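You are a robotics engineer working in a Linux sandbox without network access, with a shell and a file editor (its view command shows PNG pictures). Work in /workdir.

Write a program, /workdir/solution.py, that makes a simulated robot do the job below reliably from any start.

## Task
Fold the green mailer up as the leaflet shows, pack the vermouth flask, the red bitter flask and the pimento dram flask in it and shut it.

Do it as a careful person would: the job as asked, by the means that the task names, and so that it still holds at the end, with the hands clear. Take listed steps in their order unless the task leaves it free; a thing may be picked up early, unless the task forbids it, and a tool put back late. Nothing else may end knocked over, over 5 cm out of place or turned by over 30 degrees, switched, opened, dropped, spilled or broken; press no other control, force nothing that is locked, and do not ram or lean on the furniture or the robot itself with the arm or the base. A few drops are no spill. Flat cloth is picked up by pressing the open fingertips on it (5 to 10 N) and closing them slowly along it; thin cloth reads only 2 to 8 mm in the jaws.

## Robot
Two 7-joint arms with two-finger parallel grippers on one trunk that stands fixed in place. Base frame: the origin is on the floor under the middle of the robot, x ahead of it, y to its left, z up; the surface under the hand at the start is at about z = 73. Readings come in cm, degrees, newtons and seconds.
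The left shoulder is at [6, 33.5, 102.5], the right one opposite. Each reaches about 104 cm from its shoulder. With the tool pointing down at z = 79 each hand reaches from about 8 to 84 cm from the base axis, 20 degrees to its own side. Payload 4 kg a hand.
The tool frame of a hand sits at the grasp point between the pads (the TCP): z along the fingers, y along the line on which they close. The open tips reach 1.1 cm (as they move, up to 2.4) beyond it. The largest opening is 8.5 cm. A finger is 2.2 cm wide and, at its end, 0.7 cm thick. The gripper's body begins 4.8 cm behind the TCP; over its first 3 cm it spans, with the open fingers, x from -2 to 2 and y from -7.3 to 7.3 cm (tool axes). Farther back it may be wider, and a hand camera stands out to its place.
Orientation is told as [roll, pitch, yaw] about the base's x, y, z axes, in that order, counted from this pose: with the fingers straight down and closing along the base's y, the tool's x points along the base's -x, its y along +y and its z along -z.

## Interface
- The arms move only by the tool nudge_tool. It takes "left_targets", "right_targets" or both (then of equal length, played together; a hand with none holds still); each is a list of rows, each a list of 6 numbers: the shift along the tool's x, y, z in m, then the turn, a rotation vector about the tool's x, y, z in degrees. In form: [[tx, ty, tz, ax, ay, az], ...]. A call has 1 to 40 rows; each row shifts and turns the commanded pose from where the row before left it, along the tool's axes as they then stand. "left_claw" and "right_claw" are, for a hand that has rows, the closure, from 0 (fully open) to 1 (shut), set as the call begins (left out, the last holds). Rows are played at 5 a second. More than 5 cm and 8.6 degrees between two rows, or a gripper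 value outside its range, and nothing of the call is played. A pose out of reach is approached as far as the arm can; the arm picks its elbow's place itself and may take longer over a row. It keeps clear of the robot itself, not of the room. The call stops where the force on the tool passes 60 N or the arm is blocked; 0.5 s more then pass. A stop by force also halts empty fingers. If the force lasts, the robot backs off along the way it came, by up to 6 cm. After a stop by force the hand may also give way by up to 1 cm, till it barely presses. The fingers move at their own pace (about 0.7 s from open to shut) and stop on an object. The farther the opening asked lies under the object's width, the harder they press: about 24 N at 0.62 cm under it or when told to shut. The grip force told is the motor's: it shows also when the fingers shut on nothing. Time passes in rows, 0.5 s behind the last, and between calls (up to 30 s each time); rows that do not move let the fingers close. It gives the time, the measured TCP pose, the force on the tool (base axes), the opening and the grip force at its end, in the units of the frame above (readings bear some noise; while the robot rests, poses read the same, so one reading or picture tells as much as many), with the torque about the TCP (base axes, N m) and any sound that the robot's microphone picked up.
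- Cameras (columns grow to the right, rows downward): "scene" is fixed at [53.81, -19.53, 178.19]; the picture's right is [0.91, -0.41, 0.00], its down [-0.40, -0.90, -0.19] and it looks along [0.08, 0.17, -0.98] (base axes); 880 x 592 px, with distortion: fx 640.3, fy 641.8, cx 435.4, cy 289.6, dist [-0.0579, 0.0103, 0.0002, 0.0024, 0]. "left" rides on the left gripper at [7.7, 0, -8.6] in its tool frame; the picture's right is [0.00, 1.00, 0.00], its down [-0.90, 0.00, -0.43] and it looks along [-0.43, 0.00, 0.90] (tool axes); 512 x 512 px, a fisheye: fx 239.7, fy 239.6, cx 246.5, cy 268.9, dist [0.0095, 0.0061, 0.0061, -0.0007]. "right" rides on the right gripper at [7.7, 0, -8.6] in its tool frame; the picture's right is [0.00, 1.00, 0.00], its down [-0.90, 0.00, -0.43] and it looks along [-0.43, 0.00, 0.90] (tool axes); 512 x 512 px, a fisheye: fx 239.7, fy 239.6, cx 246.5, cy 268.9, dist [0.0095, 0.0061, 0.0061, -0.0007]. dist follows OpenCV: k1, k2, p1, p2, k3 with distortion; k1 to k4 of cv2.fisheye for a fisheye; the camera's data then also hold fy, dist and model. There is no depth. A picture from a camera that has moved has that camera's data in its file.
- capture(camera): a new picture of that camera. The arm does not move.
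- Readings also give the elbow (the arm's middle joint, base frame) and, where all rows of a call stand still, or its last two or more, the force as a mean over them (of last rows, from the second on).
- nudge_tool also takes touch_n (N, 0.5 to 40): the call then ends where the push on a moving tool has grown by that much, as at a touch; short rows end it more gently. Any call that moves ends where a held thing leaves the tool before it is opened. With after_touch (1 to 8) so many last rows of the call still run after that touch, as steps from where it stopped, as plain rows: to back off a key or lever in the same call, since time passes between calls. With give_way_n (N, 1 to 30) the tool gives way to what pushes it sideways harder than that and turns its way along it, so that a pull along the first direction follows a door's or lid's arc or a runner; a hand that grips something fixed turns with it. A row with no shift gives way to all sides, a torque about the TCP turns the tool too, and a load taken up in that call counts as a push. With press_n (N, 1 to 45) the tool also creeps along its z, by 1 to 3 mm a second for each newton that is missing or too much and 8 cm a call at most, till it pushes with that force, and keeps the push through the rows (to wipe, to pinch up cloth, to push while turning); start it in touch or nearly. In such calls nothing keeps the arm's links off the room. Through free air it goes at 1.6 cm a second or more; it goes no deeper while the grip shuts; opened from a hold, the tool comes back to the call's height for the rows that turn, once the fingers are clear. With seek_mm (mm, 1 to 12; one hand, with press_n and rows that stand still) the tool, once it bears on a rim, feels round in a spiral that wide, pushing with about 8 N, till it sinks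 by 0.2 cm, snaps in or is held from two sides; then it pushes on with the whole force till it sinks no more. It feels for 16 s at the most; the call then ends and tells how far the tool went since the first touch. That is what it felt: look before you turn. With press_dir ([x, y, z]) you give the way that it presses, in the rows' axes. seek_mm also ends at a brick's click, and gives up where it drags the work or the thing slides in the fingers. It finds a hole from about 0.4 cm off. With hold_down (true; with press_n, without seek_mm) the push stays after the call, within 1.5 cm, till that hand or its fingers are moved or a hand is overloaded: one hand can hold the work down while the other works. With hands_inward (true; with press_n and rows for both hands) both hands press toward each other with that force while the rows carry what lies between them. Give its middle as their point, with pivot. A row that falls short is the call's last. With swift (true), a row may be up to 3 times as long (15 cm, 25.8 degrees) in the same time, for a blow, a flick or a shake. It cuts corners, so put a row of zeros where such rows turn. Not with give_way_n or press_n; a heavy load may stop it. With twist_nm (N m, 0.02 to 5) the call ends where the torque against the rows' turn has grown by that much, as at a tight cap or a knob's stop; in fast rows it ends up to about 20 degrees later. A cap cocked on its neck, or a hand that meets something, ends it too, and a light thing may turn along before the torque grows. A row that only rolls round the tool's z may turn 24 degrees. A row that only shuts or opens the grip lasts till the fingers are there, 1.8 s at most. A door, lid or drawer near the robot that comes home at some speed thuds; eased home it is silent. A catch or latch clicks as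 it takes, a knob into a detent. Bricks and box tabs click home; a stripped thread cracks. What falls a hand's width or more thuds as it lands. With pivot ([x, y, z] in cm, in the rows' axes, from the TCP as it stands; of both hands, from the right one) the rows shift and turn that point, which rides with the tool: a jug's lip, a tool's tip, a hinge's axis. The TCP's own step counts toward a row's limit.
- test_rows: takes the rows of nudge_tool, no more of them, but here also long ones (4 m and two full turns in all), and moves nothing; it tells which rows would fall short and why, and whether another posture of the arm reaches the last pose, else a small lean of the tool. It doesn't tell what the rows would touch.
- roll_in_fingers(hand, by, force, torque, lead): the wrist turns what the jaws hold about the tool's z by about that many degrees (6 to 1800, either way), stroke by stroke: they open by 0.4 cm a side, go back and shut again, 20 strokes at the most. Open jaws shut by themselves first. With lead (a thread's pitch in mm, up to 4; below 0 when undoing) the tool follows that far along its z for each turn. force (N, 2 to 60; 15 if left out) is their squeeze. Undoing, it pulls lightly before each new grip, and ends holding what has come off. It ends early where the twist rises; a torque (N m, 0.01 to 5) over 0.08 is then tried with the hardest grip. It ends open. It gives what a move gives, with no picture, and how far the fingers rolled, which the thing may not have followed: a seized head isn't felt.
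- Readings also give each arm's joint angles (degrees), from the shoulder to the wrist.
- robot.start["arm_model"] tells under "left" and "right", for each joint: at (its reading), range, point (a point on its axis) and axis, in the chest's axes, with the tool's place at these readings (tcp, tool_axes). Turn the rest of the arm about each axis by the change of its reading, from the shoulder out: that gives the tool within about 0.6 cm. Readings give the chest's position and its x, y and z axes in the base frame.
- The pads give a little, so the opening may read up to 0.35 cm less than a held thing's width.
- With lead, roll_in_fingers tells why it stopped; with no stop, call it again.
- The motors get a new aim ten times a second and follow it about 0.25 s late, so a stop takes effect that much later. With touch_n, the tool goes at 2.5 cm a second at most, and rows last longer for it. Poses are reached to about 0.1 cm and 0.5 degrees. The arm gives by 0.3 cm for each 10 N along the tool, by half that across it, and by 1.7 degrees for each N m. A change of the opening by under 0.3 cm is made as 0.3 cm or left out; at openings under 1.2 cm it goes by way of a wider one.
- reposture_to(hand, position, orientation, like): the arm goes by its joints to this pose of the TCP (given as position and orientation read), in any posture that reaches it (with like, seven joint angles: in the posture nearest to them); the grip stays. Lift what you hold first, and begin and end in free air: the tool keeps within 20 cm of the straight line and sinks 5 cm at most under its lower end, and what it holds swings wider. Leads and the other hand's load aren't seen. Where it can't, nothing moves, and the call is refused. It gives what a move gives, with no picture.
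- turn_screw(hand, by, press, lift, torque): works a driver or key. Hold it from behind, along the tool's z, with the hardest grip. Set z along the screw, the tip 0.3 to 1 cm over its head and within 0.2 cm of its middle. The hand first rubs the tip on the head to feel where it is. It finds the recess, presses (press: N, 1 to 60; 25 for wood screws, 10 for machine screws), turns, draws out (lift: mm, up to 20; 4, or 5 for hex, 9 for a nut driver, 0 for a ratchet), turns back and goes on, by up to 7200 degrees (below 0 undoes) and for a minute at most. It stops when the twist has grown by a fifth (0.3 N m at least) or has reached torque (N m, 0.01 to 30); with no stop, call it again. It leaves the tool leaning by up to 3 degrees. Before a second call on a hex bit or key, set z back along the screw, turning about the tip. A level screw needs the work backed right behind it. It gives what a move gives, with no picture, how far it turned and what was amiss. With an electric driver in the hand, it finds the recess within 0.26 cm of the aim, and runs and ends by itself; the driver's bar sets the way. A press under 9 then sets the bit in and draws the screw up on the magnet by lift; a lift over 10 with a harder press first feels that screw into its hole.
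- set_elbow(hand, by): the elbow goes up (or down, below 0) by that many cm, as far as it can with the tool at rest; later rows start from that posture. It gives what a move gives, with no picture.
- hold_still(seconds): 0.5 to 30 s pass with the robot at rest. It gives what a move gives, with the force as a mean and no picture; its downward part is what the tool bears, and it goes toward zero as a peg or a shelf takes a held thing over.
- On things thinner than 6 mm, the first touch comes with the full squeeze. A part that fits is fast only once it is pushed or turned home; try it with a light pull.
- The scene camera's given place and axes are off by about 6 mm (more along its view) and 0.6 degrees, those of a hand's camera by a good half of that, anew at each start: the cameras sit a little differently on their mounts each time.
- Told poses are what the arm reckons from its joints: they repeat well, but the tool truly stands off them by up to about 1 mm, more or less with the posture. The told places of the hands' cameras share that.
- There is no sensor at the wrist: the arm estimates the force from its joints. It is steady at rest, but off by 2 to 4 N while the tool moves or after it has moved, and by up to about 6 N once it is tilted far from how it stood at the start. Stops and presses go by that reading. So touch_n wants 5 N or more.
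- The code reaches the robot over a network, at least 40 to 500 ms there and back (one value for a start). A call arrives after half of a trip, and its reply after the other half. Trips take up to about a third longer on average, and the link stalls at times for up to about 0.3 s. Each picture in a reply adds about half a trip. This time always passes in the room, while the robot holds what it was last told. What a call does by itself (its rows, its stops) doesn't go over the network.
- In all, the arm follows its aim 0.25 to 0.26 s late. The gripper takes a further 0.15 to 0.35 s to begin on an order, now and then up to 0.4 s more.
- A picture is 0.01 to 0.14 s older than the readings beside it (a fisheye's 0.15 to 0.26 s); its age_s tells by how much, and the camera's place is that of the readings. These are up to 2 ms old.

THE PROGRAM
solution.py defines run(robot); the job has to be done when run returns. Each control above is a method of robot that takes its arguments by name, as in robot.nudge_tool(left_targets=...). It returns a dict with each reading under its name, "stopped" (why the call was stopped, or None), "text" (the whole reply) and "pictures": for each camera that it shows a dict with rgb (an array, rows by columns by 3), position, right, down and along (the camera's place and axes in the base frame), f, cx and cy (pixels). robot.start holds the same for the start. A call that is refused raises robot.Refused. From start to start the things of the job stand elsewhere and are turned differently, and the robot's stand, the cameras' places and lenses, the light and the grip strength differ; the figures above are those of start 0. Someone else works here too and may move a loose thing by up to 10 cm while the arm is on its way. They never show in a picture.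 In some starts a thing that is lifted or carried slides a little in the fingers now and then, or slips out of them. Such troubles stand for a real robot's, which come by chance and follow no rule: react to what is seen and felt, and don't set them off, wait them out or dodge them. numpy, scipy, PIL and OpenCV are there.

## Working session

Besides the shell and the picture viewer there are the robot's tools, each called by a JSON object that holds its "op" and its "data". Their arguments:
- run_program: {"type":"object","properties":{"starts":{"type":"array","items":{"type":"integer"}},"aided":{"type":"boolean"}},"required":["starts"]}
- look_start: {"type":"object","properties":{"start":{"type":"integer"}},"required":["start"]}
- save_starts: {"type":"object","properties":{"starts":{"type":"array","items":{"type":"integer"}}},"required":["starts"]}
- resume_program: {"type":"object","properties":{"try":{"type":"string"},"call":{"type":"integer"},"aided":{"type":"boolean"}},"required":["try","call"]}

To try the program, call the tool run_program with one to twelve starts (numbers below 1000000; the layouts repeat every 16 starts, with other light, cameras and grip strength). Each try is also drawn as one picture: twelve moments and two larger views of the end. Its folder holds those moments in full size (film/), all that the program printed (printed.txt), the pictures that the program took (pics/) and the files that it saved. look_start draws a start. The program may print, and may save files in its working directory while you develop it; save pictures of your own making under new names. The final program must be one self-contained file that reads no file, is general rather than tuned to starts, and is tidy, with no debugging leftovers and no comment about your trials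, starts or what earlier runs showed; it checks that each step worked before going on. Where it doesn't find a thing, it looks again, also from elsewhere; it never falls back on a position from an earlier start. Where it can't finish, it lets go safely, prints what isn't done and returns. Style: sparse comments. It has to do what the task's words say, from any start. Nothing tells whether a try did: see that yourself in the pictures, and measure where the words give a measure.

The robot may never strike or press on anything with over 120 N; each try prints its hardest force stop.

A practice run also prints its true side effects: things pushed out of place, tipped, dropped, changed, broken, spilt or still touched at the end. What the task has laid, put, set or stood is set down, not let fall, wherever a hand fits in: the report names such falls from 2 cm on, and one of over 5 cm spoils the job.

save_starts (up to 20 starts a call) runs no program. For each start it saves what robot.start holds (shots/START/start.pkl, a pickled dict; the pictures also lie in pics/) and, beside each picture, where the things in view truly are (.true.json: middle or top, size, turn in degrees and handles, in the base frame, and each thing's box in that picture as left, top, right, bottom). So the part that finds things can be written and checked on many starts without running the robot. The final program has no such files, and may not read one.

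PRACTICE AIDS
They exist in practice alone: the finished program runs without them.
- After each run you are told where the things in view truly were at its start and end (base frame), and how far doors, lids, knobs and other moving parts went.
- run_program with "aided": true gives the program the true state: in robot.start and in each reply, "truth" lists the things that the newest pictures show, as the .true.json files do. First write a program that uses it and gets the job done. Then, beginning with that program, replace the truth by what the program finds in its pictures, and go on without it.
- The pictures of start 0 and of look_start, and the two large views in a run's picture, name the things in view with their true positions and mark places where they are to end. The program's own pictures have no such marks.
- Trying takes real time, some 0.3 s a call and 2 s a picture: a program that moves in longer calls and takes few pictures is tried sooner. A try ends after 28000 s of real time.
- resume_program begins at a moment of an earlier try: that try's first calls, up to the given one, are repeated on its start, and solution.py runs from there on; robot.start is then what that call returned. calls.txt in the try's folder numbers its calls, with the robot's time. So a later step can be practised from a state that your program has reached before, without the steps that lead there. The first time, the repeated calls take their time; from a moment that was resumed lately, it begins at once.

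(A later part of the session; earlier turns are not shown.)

```bash
cd /workdir; wc -l dev/p*.py dev/debug.py solution.py; cat dev/p1_geom.py; cat dev/p3_arms.py
```

```text
   110 dev/p1_geom.py
   268 dev/p2_vision.py
   167 dev/p3_arms.py
   861 dev/p4_job.py
    81 dev/debug.py
  1490 solution.py
  2977 total
"""Folds the mailer blank into a box, packs the three flasks in it and shuts it.

Lengths are in cm and angles in degrees. The mailer's frame has its origin on the table under
the middle of the base panel, Y toward the lid and X to the right as seen from the front wall.
"""
import math

import cv2
import numpy as np
from scipy.optimize import least_squares
from scipy.spatial.transform import Rotation

X, Y, Z = np.eye(3)
LEFT, RIGHT = -1, 1
SIDE = {LEFT: "left", RIGHT: "right"}
TABLE = 73.0
CARD = 0.3


class Failed(Exception):
    """A step did not work."""


def unit(v):
    return np.asarray(v, float) / np.linalg.norm(v)


def rot(axis, angle):
    return cv2.Rodrigues(unit(axis) * math.radians(angle))[0]


def rotvec(turn):
    return Rotation.from_matrix(turn).as_rotvec(degrees=True)


def wrap(angle):
    return (angle + 180) % 360 - 180


def cos_sin(angle):
    return math.cos(math.radians(angle)), math.sin(math.radians(angle))


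# ---------------------------------------------------------------- the mailer

def mirrored(half):
    return half + [(-x, y) for x, y in reversed(half)]


def cutting_pattern():
    """Each panel's parent, a point on its crease, the way it extends and its corners."""
    panels = {
        "base": (None, None, None, mirrored([(9.8, -5.9), (9.8, 5.9)])),
        "front": ("base", (0, -5.9), -Y, mirrored(
            [(0, -10.2), (0.8, -10.55), (1.15, -11.35), (9.5, -11.35), (9.5, -5.9)])),
        "back": ("base", (0, 5.9), Y, mirrored([(9.5, 5.9), (9.5, 11.4)])),
        "lid": ("back", (0, 11.4), Y, mirrored([(8.7, 11.4), (8.7, 22.85)])),
        "tuck": ("lid", (0, 22.85), Y, mirrored(
            [(8.15, 22.85), (8.15, 25.8), (7.85, 26.7), (7.2, 27.35), (6.2, 27.65)])),
    }
    ear = [(9.5, 6.25), (14.95, 6.25), (14.95, 9.55), (12.6, 10.95), (9.5, 11.15)]
    for s, side in SIDE.items():
        for name, parent, corners in (
            ("front ear", "front", [(x, -y) for x, y in ear]),
            ("back ear", "back", ear),
            ("outer", "base", [(9.8, -6), (15.35, -6), (15.35, 6), (9.8, 6)]),
            ("top", side + " outer", [(15.35, -5.6), (16, -5.6), (16, 5.6), (15.35, 5.6)]),
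            ("inner", side + " top", [(16, -5.55), (21.35, -5.25), (21.35, 5.25), (16, 5.55)]),
            ("wing", "lid", [(8.7, 11.65), (9.8, 12.05), (10.8, 12.85), (11.7, 13.85),
                             (13.2, 16.4), (13.25, 20.55), (8.7, 22.15)]),
        ):
            corners = [(s * x, y) for x, y in corners]
            panels[f"{side} {name}"] = (parent, corners[0], s * X, corners)
    return panels


def rim_points(corners, step=0.7):
    """Points all round a panel, anticlockwise."""
    ring = np.array(corners, float)
    if cv2.contourArea(ring.astype(np.float32), oriented=True) < 0:
        ring = ring[::-1]
    points = np.vstack([np.linspace(a, b, math.ceil(np.linalg.norm(b - a) / step), endpoint=False)
                        for a, b in zip(ring, np.roll(ring, -1, axis=0))])
    return np.column_stack([points, np.full(len(points), CARD / 2)])


PANELS = cutting_pattern()
RIMS = {name: rim_points(panel[3]) for name, panel in PANELS.items()}
RIM_ENDS = np.cumsum([len(rim) for rim in RIMS.values()])
FLAT = {name: 0.0 for name in PANELS if name != "base"}


def frame_of(state):
    return np.array([state["x"], state["y"], TABLE]), rot(Z, state["yaw"])


def rims_of(state):
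    """Rim points and their panels' normals in the base frame, for a pose and crease angles."""
    poses = {"base": frame_of(state)}
    for name in FLAT:
        parent, crease, way, _ = PANELS[name]
        shift, turn = poses[parent]
        crease = np.array([*crease, CARD / 2])
        fold = rot((way[1], -way[0], 0), state[name])
        poses[name] = shift + turn @ (crease - fold @ crease), turn @ fold
    points = np.vstack([RIMS[n] @ poses[n][1].T + poses[n][0] for n in PANELS])
    normals = np.repeat([poses[n][1][:, 2] for n in PANELS], np.diff(RIM_ENDS, prepend=0), axis=0)
    return points, normals


# ---------------------------------------------------------------- the arms

JAWS = 8.5
SHOULDER = {s: np.array([6.0, -33.5 * s, 102.5]) for s in SIDE}

POSTURE = [-10, 25, -45, 85, 18, 78, 145]

# Upright hands in the mailer's frame, named by where the hand's camera sticks out.
CAM_FRONT = np.column_stack([-Y, -X, -Z])
CAM_BACK = rot(Z, 180) @ CAM_FRONT
CAM_IN = {s: rot(Z, -90 * s) @ CAM_FRONT for s in SIDE}


def lean(s, angle, turn):
    """The hand leaning out to its own side."""
    return rot(Y, s * angle) @ turn


def tip_depth(width):
    return math.sqrt(5.7**2 - (width / 2 - 0.6) ** 2) - 3.28


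def tip(point, turn, width=0.0):
    """The pose that puts the middle between the fingertips at this point."""
    return np.asarray(point, float) - turn[:, 2] * tip_depth(width), turn


def shifted(pose, by):
    return pose[0] + by, pose[1]


def gap(a, b):
    return np.linalg.norm(a[0] - b[0]), np.linalg.norm(rotvec(a[1].T @ b[1]))


class Arms:
    """Moves the hands through poses given in the mailer's frame."""

    def __init__(self, robot):
        self.robot, self.reply = robot, robot.start
        self.origin, self.turn = np.zeros(3), np.eye(3)
        self.aim = {s: self.measured(s) for s in SIDE}
        self.clicks = 0

    def reading(self, s, name):
        return self.reply[f"{SIDE[s]}_{name}"]

    def measured(self, s):
        turn = Rotation.from_euler("xyz", self.reading(s, "orientation"), degrees=True).as_matrix()
        return np.array(self.reading(s, "position"), float), turn @ np.diag([-1.0, 1.0, -1.0])

    def width(self, s):
        return self.reading(s, "gripper_width")

    def local(self, pose):
        return self.turn.T @ (pose[0] - self.origin), self.turn.T @ pose[1]

    def pose(self, s):
        return self.local(self.aim[s])

    def note(self, reply):
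        self.reply = reply
        self.clicks += sum(line.count("click") for line in reply["text"].splitlines()
                           if line.startswith("heard"))
        return reply["stopped"] or ""

    def wait(self, seconds):
        self.note(self.robot.hold_still(seconds=seconds))

    def fill_in(self, s, path, step):
        poses, last = [], self.aim[s]
        for point, turn in path:
            goal = self.origin + self.turn @ point, self.turn @ turn
            distance, angle = gap(last, goal)
            count = max(1, math.ceil(max(distance / step, angle / 8) - 1e-6))
            spin = np.radians(rotvec(last[1].T @ goal[1]))
            poses += [(last[0] + t * (goal[0] - last[0]), last[1] @ cv2.Rodrigues(t * spin)[0])
                      for t in np.arange(1, count + 1) / count]
            last = goal
        return poses

    def play(self, paths, widths, step=4.0, resumes=4, **options):
        """Plays a path for each hand together and gives why it was stopped, if it was."""
        poses = {s: self.fill_in(s, path, step) for s, path in paths.items()}
        count = max(len(p) for p in poses.values())
        poses = {s: p + p[-1:] * (count - len(p)) for s, p in poses.items()}
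        options.update({SIDE[s] + "_claw": 1 - w / JAWS for s, w in widths.items() if w is not None})
        done = 0
        while done < count:
            part = {s: p[done:done + 40] for s, p in poses.items()}
            for s in part:
                options[SIDE[s] + "_targets"] = [
                    [*map(float, a[1].T @ (b[0] - a[0]) / 100), *map(float, rotvec(a[1].T @ b[1]))]
                    for a, b in zip([self.aim[s]] + part[s], part[s])]
                self.aim[s] = part[s][-1]
            stopped = self.note(self.robot.nudge_tool(**options))
            if stopped or "press_n" in options:
                self.aim.update({s: self.measured(s) for s in part})
            if not stopped:
                done += 40
            elif "held thing left" in stopped and "press_n" not in options and resumes:
                # Card that springs off a finger is told as a lost load: go on from here.
                resumes -= 1
                misses = [[np.dot(gap(self.aim[s], pose), (1, 0.3)) for pose in part[s]] for s in part]
                done += int(np.argmin(np.sum(misses, axis=0)))
                if any(max(np.divide(gap(self.aim[s], poses[s][done]), (4.9, 8.5))) > 1 for s in part):
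                    return stopped
            else:
                return stopped
        return ""

    def move_both(self, paths, width=None, **options):
        stopped = self.play(paths, dict.fromkeys(paths, width), **options)
        if stopped and "held thing left" not in stopped:
            raise Failed(f"a hand was {stopped}")

    def move(self, s, path, width=None, **options):
        self.move_both({s: path}, width, **options)

    def settle(self, s):
        """In free air the hand stands where it is aimed; a press may have shifted that aim."""
        distance, angle = gap(self.aim[s], self.measured(s))
        if distance > 0.15 or angle > 0.7:
            self.aim[s] = self.measured(s)
        if distance > 2.5:
            raise Failed(f"the {SIDE[s]} hand fell short")

    def travel_both(self, paths, width=None):
        self.move_both(paths, width)
        for s in paths:
            self.settle(s)

    def travel(self, s, path, width=None):
        self.travel_both({s: path}, width)

    def reposture(self, s):
        """Brings the arm, high over the table, into the posture that all paths reckon with."""
        place = np.array([42.0, -26.0 * s, 108.0])
        self.play({s: [self.local((place, self.aim[s][1]))]}, {})
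        try:
            self.note(self.robot.reposture_to(hand=SIDE[s], position=place.tolist(),
                                              orientation=[0, 0, 0], like=POSTURE))
        except self.robot.Refused as refusal:
            print(refusal)
        self.aim[s] = self.measured(s)

    def spin_to(self, s, pose):
        """A path between upright poses, round the way that the last joint allows."""
        start = self.pose(s)
        change = (pose[1] @ start[1].T)[:2, 0]
        change = math.degrees(math.atan2(change[1], change[0]))
        here, there = (self.origin + self.turn @ p[0] - SHOULDER[s] for p in (start, pose))
        swing = math.degrees(math.atan2(there[1], there[0]) - math.atan2(here[1], here[0]))
        joint = self.reading(s, "joint angles")[6] + s * (change - swing)
        change -= s * 360 * round(joint / 360)
        return [(start[0] + t * (pose[0] - start[0]), rot(Z, t * change) @ start[1])
                for t in (0.2, 0.4, 0.6, 0.8)] + [pose]

    def press(self, s, pose, force, rows=5, **options):
        self.move(s, [pose] * rows, press_n=force, press_dir=[*map(float, -pose[1][2])], **options)

    def let_up(self, s):
        """Ends a press."""
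        self.move(s, [shifted(self.pose(s), Z)])
        self.aim[s] = self.measured(s)
```

```bash
cd /workdir; cat dev/p4_job.py | head -520
```

```text
# ---------------------------------------------------------------- the job

CAMERAS = ("scene", "left", "right")
REST = {s: tip((20 * s, -2, 21), rot(X, 15) @ lean(s, 45, CAM_FRONT)) for s in SIDE}
WORK_AREA = mirrored([(12, -16), (12, -12), (28.5, -12), (28.5, 12), (18, 12), (18, 31)])
# Where the wrists come nearest to the shoulders and farthest from them.
WRISTS = {LEFT: [(-48, 9, 23), (-41, -10, 21), (-31, -11, 46), (-23, -6, 33)],
          RIGHT: [(2, 5, 55), (34, 25, 21), (44, 25, 29), (14, -14, 33), (43, -10, 22)]}
# Points that should lie over bare table, and how much each matters.
TABLE_NEEDED = np.array(
    [(x, y, 1) for x in range(-24, 25, 3) for y in np.arange(-8.5, 30) if y < 9 or -15 < x < 22]
    + [(x, y, 0.03) for x in range(28, 38) for y in range(-6, 20, 3)])
DRAG_SPOTS = mirrored([(0, -8), (12, -8.5), (18.5, 0), (12, 8.5), (10.7, 18.5), (0, 25)])
GRIP_AT = -0.8
GRIP_HEIGHT = 0.75
PACK_Y = 0.7
CLEAR_OF_LID = 26.5
LOW, OVER_WALLS = 3.2, 7.0


def placed(state, points):
    """Points given in the mailer's frame, in the base frame."""
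    origin, turn = frame_of(state)
    points = np.asarray(points, float)
    return origin + points @ turn.T[:points.shape[-1]]


def reach_margin(s, wrists):
    distance = np.linalg.norm(wrists - SHOULDER[s], axis=-1)
    return np.minimum(distance - 24, 72 - distance)


def drag_path(start, goal):
    """The blank turns at whichever end is nearer to the robot, clear of what stands behind."""
    near = min(start["x"], goal["x"])
    turn = (start["yaw"] - goal["yaw"] + 115) % 360 - 115
    stops = np.array([(start["x"], start["y"], goal["yaw"] + turn), (near, start["y"], goal["yaw"] + turn),
                      (near, goal["y"], goal["yaw"]), (goal["x"], goal["y"], goal["yaw"])])
    path = [stops[0]]
    for a, b in zip(stops, stops[1:]):
        path += list(np.linspace(a, b, 1 + math.ceil(np.max(np.abs(b - a) / (2, 2, 5))))[1:])
    return [{**start, "x": x, "y": y, "yaw": yaw} for x, y, yaw in path]


def drag_stroke(path, spots):
    """The two spots that the hands can follow farthest along the path, and that part of it."""
    tracks = np.array([placed(state, spots) for state in path]).swapaxes(0, 1)

    def merit(pair):
        left, right = tracks[pair[0]], tracks[pair[1]]
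        margin = np.minimum.reduce([left[:, 1] - right[:, 1] - 19, np.minimum(left, right)[:, 0] - 26,
                                    reach_margin(LEFT, left + 34 * Z), reach_margin(RIGHT, right + 34 * Z)])
        count = int(np.argmin(np.append(margin, -1) > 0))
        return count, np.linalg.norm(left[0] - right[0]) + min(margin[:max(count, 1)].min(), 5)

    pair = max(np.ndindex(len(tracks), len(tracks)), key=merit)
    return {LEFT: spots[pair[0]], RIGHT: spots[pair[1]]}, path[:merit(pair)[0]]


def jaws_at_wall(s, tilt, width, height, outer=9.95):
    """Jaws across a side wall, told by the outer fingertip."""
    cos, sin = cos_sin(tilt)
    return tip((s * (outer - cos * width / 2), 0, height + sin * width / 2),
               lean(s, tilt, CAM_FRONT), width)


def jaws_rolling(s, bend, tilt, along, width=5.2):
    """The inner fingertip on the inner wall, bent over so far; the other stays outside."""
    cos, sin = cos_sin(bend)
    off = 0.3 + 0.7 * max(cos_sin(bend + tilt)[0], 0)
    x, z = 9.55 - along * sin + off * cos, 5.8 + along * cos + off * sin
    cos, sin = cos_sin(tilt)
    return jaws_at_wall(s, tilt, width, z - width * sin, max(x + width * cos, 9.95))


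class Job:
    def __init__(self, robot):
        self.robot, self.arms = robot, Arms(robot)
        self.mounts = {camera: np.zeros(6) for camera in CAMERAS}
        self.box = self.table = None
        self.site = {"x": 45, "y": 10, "yaw": -90}
        self.flasks, self.seen = {}, []

    # ------------------------------------------------------------ looking

    def view(self, camera):
        return View(camera, self.robot.capture(camera=camera)["pictures"][camera], self.mounts)

    def views(self):
        return [self.view(camera) for camera in CAMERAS]

    def adopt(self, state):
        self.box = state
        self.arms.origin, self.arms.turn = frame_of(state)

    def rolled(self):
        return [s for s in SIDE if self.box[SIDE[s] + " inner"] > 80]

    def look(self, *guesses):
        """Updates the mailer's pose and creases and gives how far it has moved."""
        views, before = self.views(), self.box
        names = {name for guess in guesses for name in guess if not name.endswith(("top", "inner"))}
        springy = ["lid"] if self.rolled() else ["front", "back", "lid"] if before["back"] > 40 else []
        spreads = {"x": 1, "y": 1, "yaw": 3, **dict.fromkeys(springy, 4), **dict.fromkeys(sorted(names), 6)}
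        start = before
        for _ in range(2):
            states = [search(views, {**start, **guess}, dict.fromkeys(sorted(names), 25))
                      for guess in (*guesses, {})]
            state, support = refine(views, max(states, key=lambda s: agreement(views, s)), spreads)
            if support > 0.8:
                break
            start = relocate(views, state)
        self.support = support
        if support < 0.55:
            raise Failed("the mailer is not seen as expected")
        self.adopt(state)
        self.seen = views
        return math.hypot(state["x"] - before["x"], state["y"] - before["y"])

    def watch_flasks(self):
        lost = [kind for kind, found in self.flasks.items()
                if all(focus_flask(view, kind, found)[0] < 0.7 for view in self.seen)]
        if lost:
            self.flasks.update(find_flasks(self.seen, lost))

    def survey(self):
        """Finds the blank, the flasks and the room on the table."""
        self.arms.origin, self.arms.turn = frame_of(self.site)
        views = [View(c, self.robot.start["pictures"][c], self.mounts) for c in CAMERAS]
        for spread, ahead in ((28, 0), (18, 10), (34, -6), (None, None)):
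            state, support = find_blank(views)
            self.flasks = find_flasks(views, FLASKS)
            if support > 0.8 and (len(self.flasks) == len(FLASKS) or spread is None):
                break
            if spread is None:
                raise Failed("the flat mailer is not found")
            self.arms.travel_both({s: [tip((s * spread, ahead, 30), CAM_FRONT)] * 2 for s in SIDE})
            views = self.views()
        self.adopt(state)
        self.table = open_table(views, state)
        self.choose_site()

    def site_cost(self, site):
        """Small where both hands reach all round the mailer and the table is bare."""
        def bare(points):
            column, row = np.clip(cells(placed(site, points)), 0, np.array(ROOM.shape[1::-1]) - 1).T
            return self.table[row, column] > 0

        margin = min(reach_margin(s, placed(site, WRISTS[s])).min() for s in SIDE)
        inner, outer = bare([(0, -10), (0, -13.5)])
        return (TABLE_NEEDED[:, 2] @ ~bare(TABLE_NEEDED[:, :2]) + max(4.5 - margin, 0) ** 2
                + (0 if outer else 12 if inner else 5) + 0.15 * abs(wrap(site["yaw"] + 90))
                + 0.25 * abs(site["y"] - 13))

    def choose_site(self):
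        sites = [{"x": x, "y": y, "yaw": yaw}
                 for x in np.arange(36, 58, 0.5) for y in range(4, 19) for yaw in (-90, -95, -100)]
        self.site = min(sites, key=self.site_cost)

    def calibrate(self):
        """Fits each camera's mount to the flat blank, seen with the hands turned three ways."""
        views = [self.view("scene")]
        for path_of in (lambda s: [tip((17 * s, 4, 21), lean(s, 25, CAM_IN[s]))] * 2,
                        lambda s: [tip((16 * s, -2, 22), CAM_BACK)] * 2,
                        lambda s: [tip((18 * s, -2, 22), CAM_IN[s]), REST[s], REST[s]]):
            self.arms.travel_both({s: path_of(s) for s in SIDE}, 0)
            views += [self.view(side) for side in SIDE.values()]
        state, self.support = refine(views, self.box, {"x": 1, "y": 1, "yaw": 3}, calibrate=True)
        if self.support < 0.9:
            raise Failed("the views of the blank disagree")
        self.adopt(state)

    # ------------------------------------------------------------ between steps

    def at_site(self, pose):
        """A pose told as if the mailer stood at its site."""
        origin, turn = frame_of(self.site)
        return self.arms.local((origin + turn @ pose[0], turn @ pose[1]))

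    def rest(self, s, *via):
        self.arms.travel(s, [*via, self.at_site(REST[s]), self.at_site(REST[s])])

    def stand_up(self, s, height):
        point, turn = self.arms.pose(s)
        upright = turn[2, 2] < -0.93
        if point[2] < height or not upright:
            point[2] = max(point[2], height)
            self.arms.travel(s, [(point, turn if upright else self.at_site(tip(point, CAM_FRONT))[1])])

    def rest_upright(self, s):
        """To rest from any upright pose in free air."""
        self.arms.travel(s, self.arms.spin_to(s, self.at_site(tip((20 * s, -4, 22), CAM_FRONT))))
        self.rest(s)

    def withdraw(self):
        """Takes both hands clear from wherever they are."""
        for s in (RIGHT, LEFT):
            self.arms.aim[s] = self.arms.measured(s)
            point, turn = pose = self.arms.pose(s)
            if gap(pose, self.at_site(REST[s]))[0] < 1:
                continue
            if 0.2 < self.arms.width(s) < 4.5:
                self.arms.play({s: [pose] * 3}, {s: self.arms.width(s) + 1.5})
            self.arms.play({s: [shifted(pose, Z - 6 * turn[:, 2])]}, {})
            self.arms.aim[s] = self.arms.measured(s)
            point = self.arms.pose(s)[0]
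            high = np.array([point[0], point[1], max(point[2], 25)])
            self.arms.play({s: [(high, turn)]}, {})
            self.arms.aim[s] = self.arms.measured(s)
            try:
                (self.rest_upright if turn[2, 2] < -0.93 else self.rest)(s)
            except Failed:
                self.arms.reposture(s)
                self.rest_upright(s)

    def attempt(self, what, act, guesses, done, tries=3):
        """Does a step and looks at the result, again if need be."""
        for attempt in range(tries):
            try:
                self.keep_in_place()
                act(attempt)
            except Failed as trouble:
                print(f"{what}: {trouble}")
                self.withdraw()
            self.look(*guesses)
            if done():
                return
        raise Failed(f"could not {what}")

    def pin(self, s, x, y, turn, above=8, *guesses):
        """Holds the card to the table with the shut fingers."""
        low = CARD + 1.1 * abs(turn[2, 0]) + 0.7 * abs(turn[2, 1])
        self.arms.move(s, [tip((x, y, low + z), turn) for z in (above, 0.4)], 0)
        self.arms.press(s, tip((x, y, low + 0.1), turn), 35, hold_down=True)
        self.check_still(*guesses)

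    def check_still(self, *guesses):
        if self.look(*guesses) > 1.2:
            raise Failed("the mailer has been moved")

    def unpin(self, s, way):
        self.arms.let_up(s)
        self.rest(s, shifted(self.arms.pose(s), way))

    def pin_base(self, s):
        turn = lean(s, 35, CAM_IN[s])
        self.arms.travel(s, [tip((14 * s, -3, 16), turn), tip((4 * s, -2, 13), turn)], 0)
        self.pin(s, 2 * s, -1, turn, above=6)

    def unpin_base(self, s):
        self.unpin(s, np.array([6 * s, -2, 12]))

    # ------------------------------------------------------------ making room

    def keep_in_place(self, slack=25):
        """Clears the work area and brings the mailer to the site unless it stands well enough."""
        self.watch_flasks()
        self.clear_way()
        for _ in range(5):
            if self.site_cost(self.box) < self.site_cost(self.site) + slack:
                break
            slack = 3
            try:
                (self.drag_by_wall if self.rolled() else self.drag)()
            except Failed as trouble:
                print(f"move the mailer: {trouble}")
                self.withdraw()
            self.look()

    def drag(self):
        """Slides the mailer toward the site under a finger of each hand."""
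        arms, spots = self.arms, DRAG_SPOTS
        if self.box["back"] > 10:
            spots = [(18.5 * s, 0) if self.box[SIDE[s] + " outer"] < 10 else (5 * s, -1) for s in SIDE]
        spots, path = drag_stroke(drag_path(self.box, self.site), spots)
        if len(path) < 2:
            raise Failed("the mailer is out of reach")

        def touching(s, state, height=0.0):
            return arms.local(tip(placed(state, (*spots[s], CARD + height)), rot(Z, -90) @ CAM_FRONT))

        arms.travel_both({s: [touching(s, path[0], z) for z in (22, 12)] for s in SIDE}, 0)
        self.check_still()
        arms.travel_both({s: [touching(s, path[0], 0.5)] for s in SIDE})
        for states in (path[:1] * 5, path + path[-1:]):
            arms.move_both({s: [touching(s, state) for state in states] for s in SIDE}, press_n=10)
        self.adopt(path[-1])
        arms.travel_both({s: [shifted(arms.pose(s), z * Z) for z in (1, 18)] for s in SIDE})
        arms.travel_both({s: [self.at_site(REST[s])] * 2 for s in SIDE})

    def drag_by_wall(self):
        """Slides the box to the site by a finished side wall."""
        arms, s = self.arms, self.rolled()[0]
        path = drag_path(self.box, self.site)
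        point, turn = grip = tip((9.45 * s, -2, 3.6), rot(X, 30) @ CAM_FRONT, 1)
        away = -10 * turn[:, 2]
        arms.travel(s, [shifted(grip, away + 8 * s * X), shifted(grip, away)], 3.4)
        self.check_still()
        arms.move(s, [grip])
        arms.move(s, [grip] * 4, 0)
        arms.move(s, [arms.local((placed(state, point), frame_of(state)[1] @ turn)) for state in path])
        self.adopt(path[-1])
        arms.move(s, [grip] * 3, 3.4)
        self.rest(s, shifted(grip, away), shifted(grip, away + 8 * s * X))

    def keep_out(self):
        """Distance of each cell of the table from where the mailer and the hands will pass."""
        mask = np.max([footprint(state) for state in drag_path(self.box, self.site)], axis=0)
        cv2.fillPoly(mask, [cells(placed(self.site, WORK_AREA))], 1)
        return clearance(mask == 0)

    def clear_way(self):
        room = self.keep_out()
        for kind in sorted(self.flasks, key=lambda k: -self.flasks[k][1][1]):
            _, middle, heading = self.flasks[kind]
            column, row = cells(middle + np.outer((-2.3, 2.3), rot(Z, heading)[:, 0])).T
            if room[row, column].min() < 2.8:
                self.carry(kind, self.park)
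        if gap(self.arms.pose(RIGHT), self.at_site(REST[RIGHT]))[0] > 1:
            self.stand_up(RIGHT, 20)
            self.rest_upright(RIGHT)

    # ------------------------------------------------------------ flasks

    def route(self, goal):
        """A path for the upright right hand that keeps its camera off the raised lid."""
        path = self.arms.spin_to(RIGHT, goal)
        if self.box["back"] > 40:
            for point, _ in path[:-1]:
                point[0] = max(point[0], CLEAR_OF_LID)
        return path

    def grip_pose(self, middle, heading, height=0.0):
        """The right hand on a flask whose cap points away from the hand's camera."""
        point = middle + GRIP_AT * rot(Z, heading)[:, 0]
        point[2] = TABLE + GRIP_HEIGHT + height
        return self.arms.local(tip(point, rot(Z, heading - 90) @ CAM_FRONT, 4))

    def seek(self, kind):
        """Looks for a flask with all cameras, from several places."""
        for place in (None, (34, 4, 28), (22, 14, 28), (34, -6, 28), (10, -6, 30)):
            if place:
                self.arms.travel(RIGHT, self.arms.spin_to(RIGHT, self.at_site(tip(place, CAM_FRONT))), JAWS)
            found = find_flasks(self.views(), [kind])
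            if found:
                self.flasks.update(found)
                return
            self.stand_up(RIGHT, 28)
        raise Failed(f"the {kind} flask is not found")

    def take(self, kind):
        arms = self.arms
        self.stand_up(RIGHT, 12)
        for _ in range(5):
            if kind not in self.flasks:
                self.seek(kind)
            _, middle, heading = self.flasks.pop(kind)
            above = self.grip_pose(middle, heading, 7)
            arms.travel(RIGHT, self.route(shifted(above, 3 * Z)) + [above] * 2, 6.6)
            plane = grid(middle + FLASK_TOP * Z, np.eye(3), (16, 16), 0.4)
            self.flasks.update(find_flasks([self.view("right")], [kind], plane))
            if kind in self.flasks:
                distance, angle = gap(above, self.grip_pose(*self.flasks[kind][1:], 7))
                if distance < 1.5 and angle < 15:
                    break
        else:
            raise Failed(f"the {kind} flask is not where it was seen")
        grip = self.grip_pose(*self.flasks[kind][1:])
        arms.move(RIGHT, [shifted(grip, 2.2 * Z)])
        arms.move(RIGHT, [grip], step=1, touch_n=12)
        arms.move(RIGHT, [grip] * 4, 0)
        self.check_held()

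    def holds_flask(self):
        return 3.4 < self.arms.width(RIGHT) < 4.4 and self.arms.reading(RIGHT, "grasp_force") > 8

    def check_held(self):
        if not self.holds_flask():
            raise Failed("the flask is not in the jaws")

    def haul(self, path):
        stopped = self.arms.play({RIGHT: path}, {}, resumes=0)
        self.check_held()
        if stopped:
            raise Failed(f"the right hand was {stopped}")
        self.arms.settle(RIGHT)

    def lift_flask(self):
        point, turn = self.arms.pose(RIGHT)
        near_walls = self.box["back"] > 40 and abs(point[0]) < 16 and abs(point[1]) < 12
        height = GRIP_HEIGHT + tip_depth(4) + (OVER_WALLS + CARD if near_walls else LOW)
        self.haul([(np.array([*point[:2], height]), turn)])
        return height - GRIP_HEIGHT - tip_depth(4)

    def set_down(self, pose, width):
        """Lowers the flask from 2 cm above till it bears, and lets go."""
        arms = self.arms
        for force in (6, 14):
            arms.play({RIGHT: [shifted(pose, -0.7 * Z)]}, {}, step=0.4, resumes=0, touch_n=force)
            self.check_held()
            left = arms.pose(RIGHT)[0][2] - pose[0][2]
            if left < 0.5:
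                break
        if left > 1.5:
            raise Failed("something lies under the flask")
        pose = arms.pose(RIGHT)
        arms.move(RIGHT, [pose] * 2, width)
        arms.travel(RIGHT, [shifted(pose, 10 * Z)])

    def park(self, kind):
        middle = self.arms.measured(RIGHT)[0]
        others = np.ones(ROOM.shape[:2], np.uint8)
        for other, (_, at, heading) in self.flasks.items():
            if other != kind:
                ends = cells(at + np.outer((-2.3, 2.3), rot(Z, heading)[:, 0]))
                cv2.line(others, tuple(ends[0]), tuple(ends[1]), 0)
        room = np.minimum.reduce([self.keep_out() - 4, clearance(others) - 8, clearance(self.table) - 4.5])
        room = cv2.erode(room, np.ones((1, 11), np.uint8))
        reach = np.linalg.norm(ROOM[..., :2] - SHOULDER[RIGHT][:2], axis=2)
        room = np.minimum.reduce([room, reach - 29, 65 - reach, 10 - ROOM[..., 1]])
        cost = np.linalg.norm(ROOM - middle, axis=2) - 30 * np.minimum(room, 0) - 3 * np.minimum(room, 1.5)
        spot = ROOM[np.unravel_index(cost.argmin(), cost.shape)]
        goal = self.grip_pose(spot, 0)
        self.haul(self.route(shifted(goal, self.lift_flask() * Z)) + [shifted(goal, 2 * Z)])
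        self.set_down(goal, 6)
        self.flasks[kind] = (1, spot, 0)

    def carry(self, kind, put):
        for _ in range(4):
            try:
                self.take(kind)
                return put(kind)
            except Failed as trouble:
                print(f"{kind} flask: {trouble}")
                self.flasks.pop(kind, None)
                if self.holds_flask():
                    self.park(kind)
                self.withdraw()
                self.look()
        raise Failed(f"could not move the {kind} flask")

    def slid_in_hand(self, kind):
        """How far the held flask sits from its due place, toward its cap."""
        point, turn = self.arms.measured(RIGHT)
        ahead = -turn[:, 0]
        middle = point - GRIP_AT * ahead - (tip_depth(4) + GRIP_HEIGHT) * Z
        heading = math.degrees(math.atan2(ahead[1], ahead[0]))
        score, seen, _ = focus_flask(self.view("right"), kind, (0, middle, heading), 2)
        return (seen - middle) @ ahead if score > 0.7 else 0.0

    def stow(self, kind, x):
        goal = tip((x, PACK_Y + GRIP_AT, GRIP_HEIGHT + CARD), CAM_FRONT, 4)
        beside = shifted(goal, (CLEAR_OF_LID - x) * X - 2 * Y)
        self.haul(self.route(shifted(beside, (self.lift_flask() - CARD) * Z)))
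        self.look()
        goal = shifted(goal, -np.clip(self.slid_in_hand(kind), -0.3, 1.5) * Y)
        self.haul([shifted(goal, (18 - x) * X - 2 * Y + LOW * Z), shifted(goal, (14 - x) * X - Y + OVER_WALLS * Z)]
                  + [shifted(goal, OVER_WALLS * Z)] * 2 + [shifted(goal, 2 * Z)])
        self.set_down(goal, 4.7)
        del self.flasks[kind]

    def spread(self, x):
        """Pushes two flasks apart to make room for the third."""
        between = tip((x, PACK_Y + BODY, CARD + 0.5), CAM_FRONT)
        self.arms.travel(RIGHT, [shifted(between, 7 * Z), shifted(between, 2.6 * Z)], 0)
        self.arms.move(RIGHT, [between], step=1, touch_n=12)
        self.arms.move(RIGHT, [between] * 4, 5.0)
        self.arms.travel(RIGHT, [shifted(between, 10 * Z)])

    def packed(self):
        """Where across the box the flasks lie that are seen on its floor."""
        self.arms.travel(RIGHT, [tip((0, -1, 11), CAM_FRONT)] * 2, JAWS)
        plane = grid(self.arms.origin + (FLASK_TOP + CARD) * Z, np.eye(3), (13, 13), 0.4)
        found = find_flasks([self.view("right")], FLASKS, plane)
        places = {kind: self.arms.local((middle, np.eye(3)))[0] for kind, (_, middle, _) in found.items()}
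        return {kind: x for kind, (x, y, _) in places.items() if abs(x) < 7.5 and abs(y) < 4}

    def pack(self):
        """Lays one flask to each side and the third between them."""
        self.keep_in_place()
        beside = tip((CLEAR_OF_LID, -2, 11), CAM_FRONT)
        self.arms.travel(RIGHT, [tip((18, -3, 14), CAM_FRONT)])
        for _ in range(9):
            inside = self.packed()
            print(inside)
            if len(inside) == len(FLASKS):
                return self.rest(RIGHT, tip((16, -3, 13), CAM_FRONT))
            xs = sorted(inside.values())
            if len(xs) == 2 and xs[1] - xs[0] < 10.8:
                self.spread(np.clip(np.mean(xs), -3, 3))
                continue
            x = np.mean(xs) if len(xs) == 2 else -3.8 * np.sign(xs[0]) if xs else -3.8
            self.arms.travel(RIGHT, [beside])
            self.carry(next(kind for kind in FLASKS if kind not in inside), lambda kind: self.stow(kind, x))
        raise Failed("could not pack the flasks")

    # ------------------------------------------------------------ folding

    def lift_edge(self, s, turn, crease, out, length, first, top, bite, width=5.0, push=None):
        """Lifts a flat flap: one fingertip rubs its edge up a little, the other slips under it."""
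        along, span = np.cross(Z, out), width + 0.7

        def pose(edge, rubber, under, tilt=0):
            """The edge's height, and each fingertip's height and depth past the edge."""
            reach, slope = math.sqrt(length**2 - edge**2), math.tan(math.radians(tilt))
            a, b = (crease + out * (reach - depth - (edge - z) * slope) + Z * z + along * side * span / 2
                    for side, (z, depth) in ((-1, rubber), (1, under)))
            y, z = unit(b - a), rot(along, tilt) @ -Z
            z = unit(z - y * (z @ y))
            y *= np.sign(y @ turn[:, 1])
            x = np.cross(y, z)
            return tip((a + b) / 2 + 1.1 * x * np.sign(x @ out), np.column_stack([x, y, z]), width)

        low = -0.05
        self.arms.travel(s, [pose(0, (z, -0.5), (z, -0.9)) for z in (6, 2)], width)
        self.arms.move(s, [pose(0, (z, depth), (z, depth - 0.4))
                           for z, depth in ((0.4, -0.5), (low, -0.3), (low, 0))])
        path = [pose(0, (low, bite), (low, -0.4))] * (3 if push else 2)
        path += [pose(z, (z, bite), (low, -0.4)) for z in (first / 2, first, first)]
        path += [pose(first, (first, a), (low, b)) for a, b in ((bite, 0), (bite, bite), (-0.3, bite))]
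```

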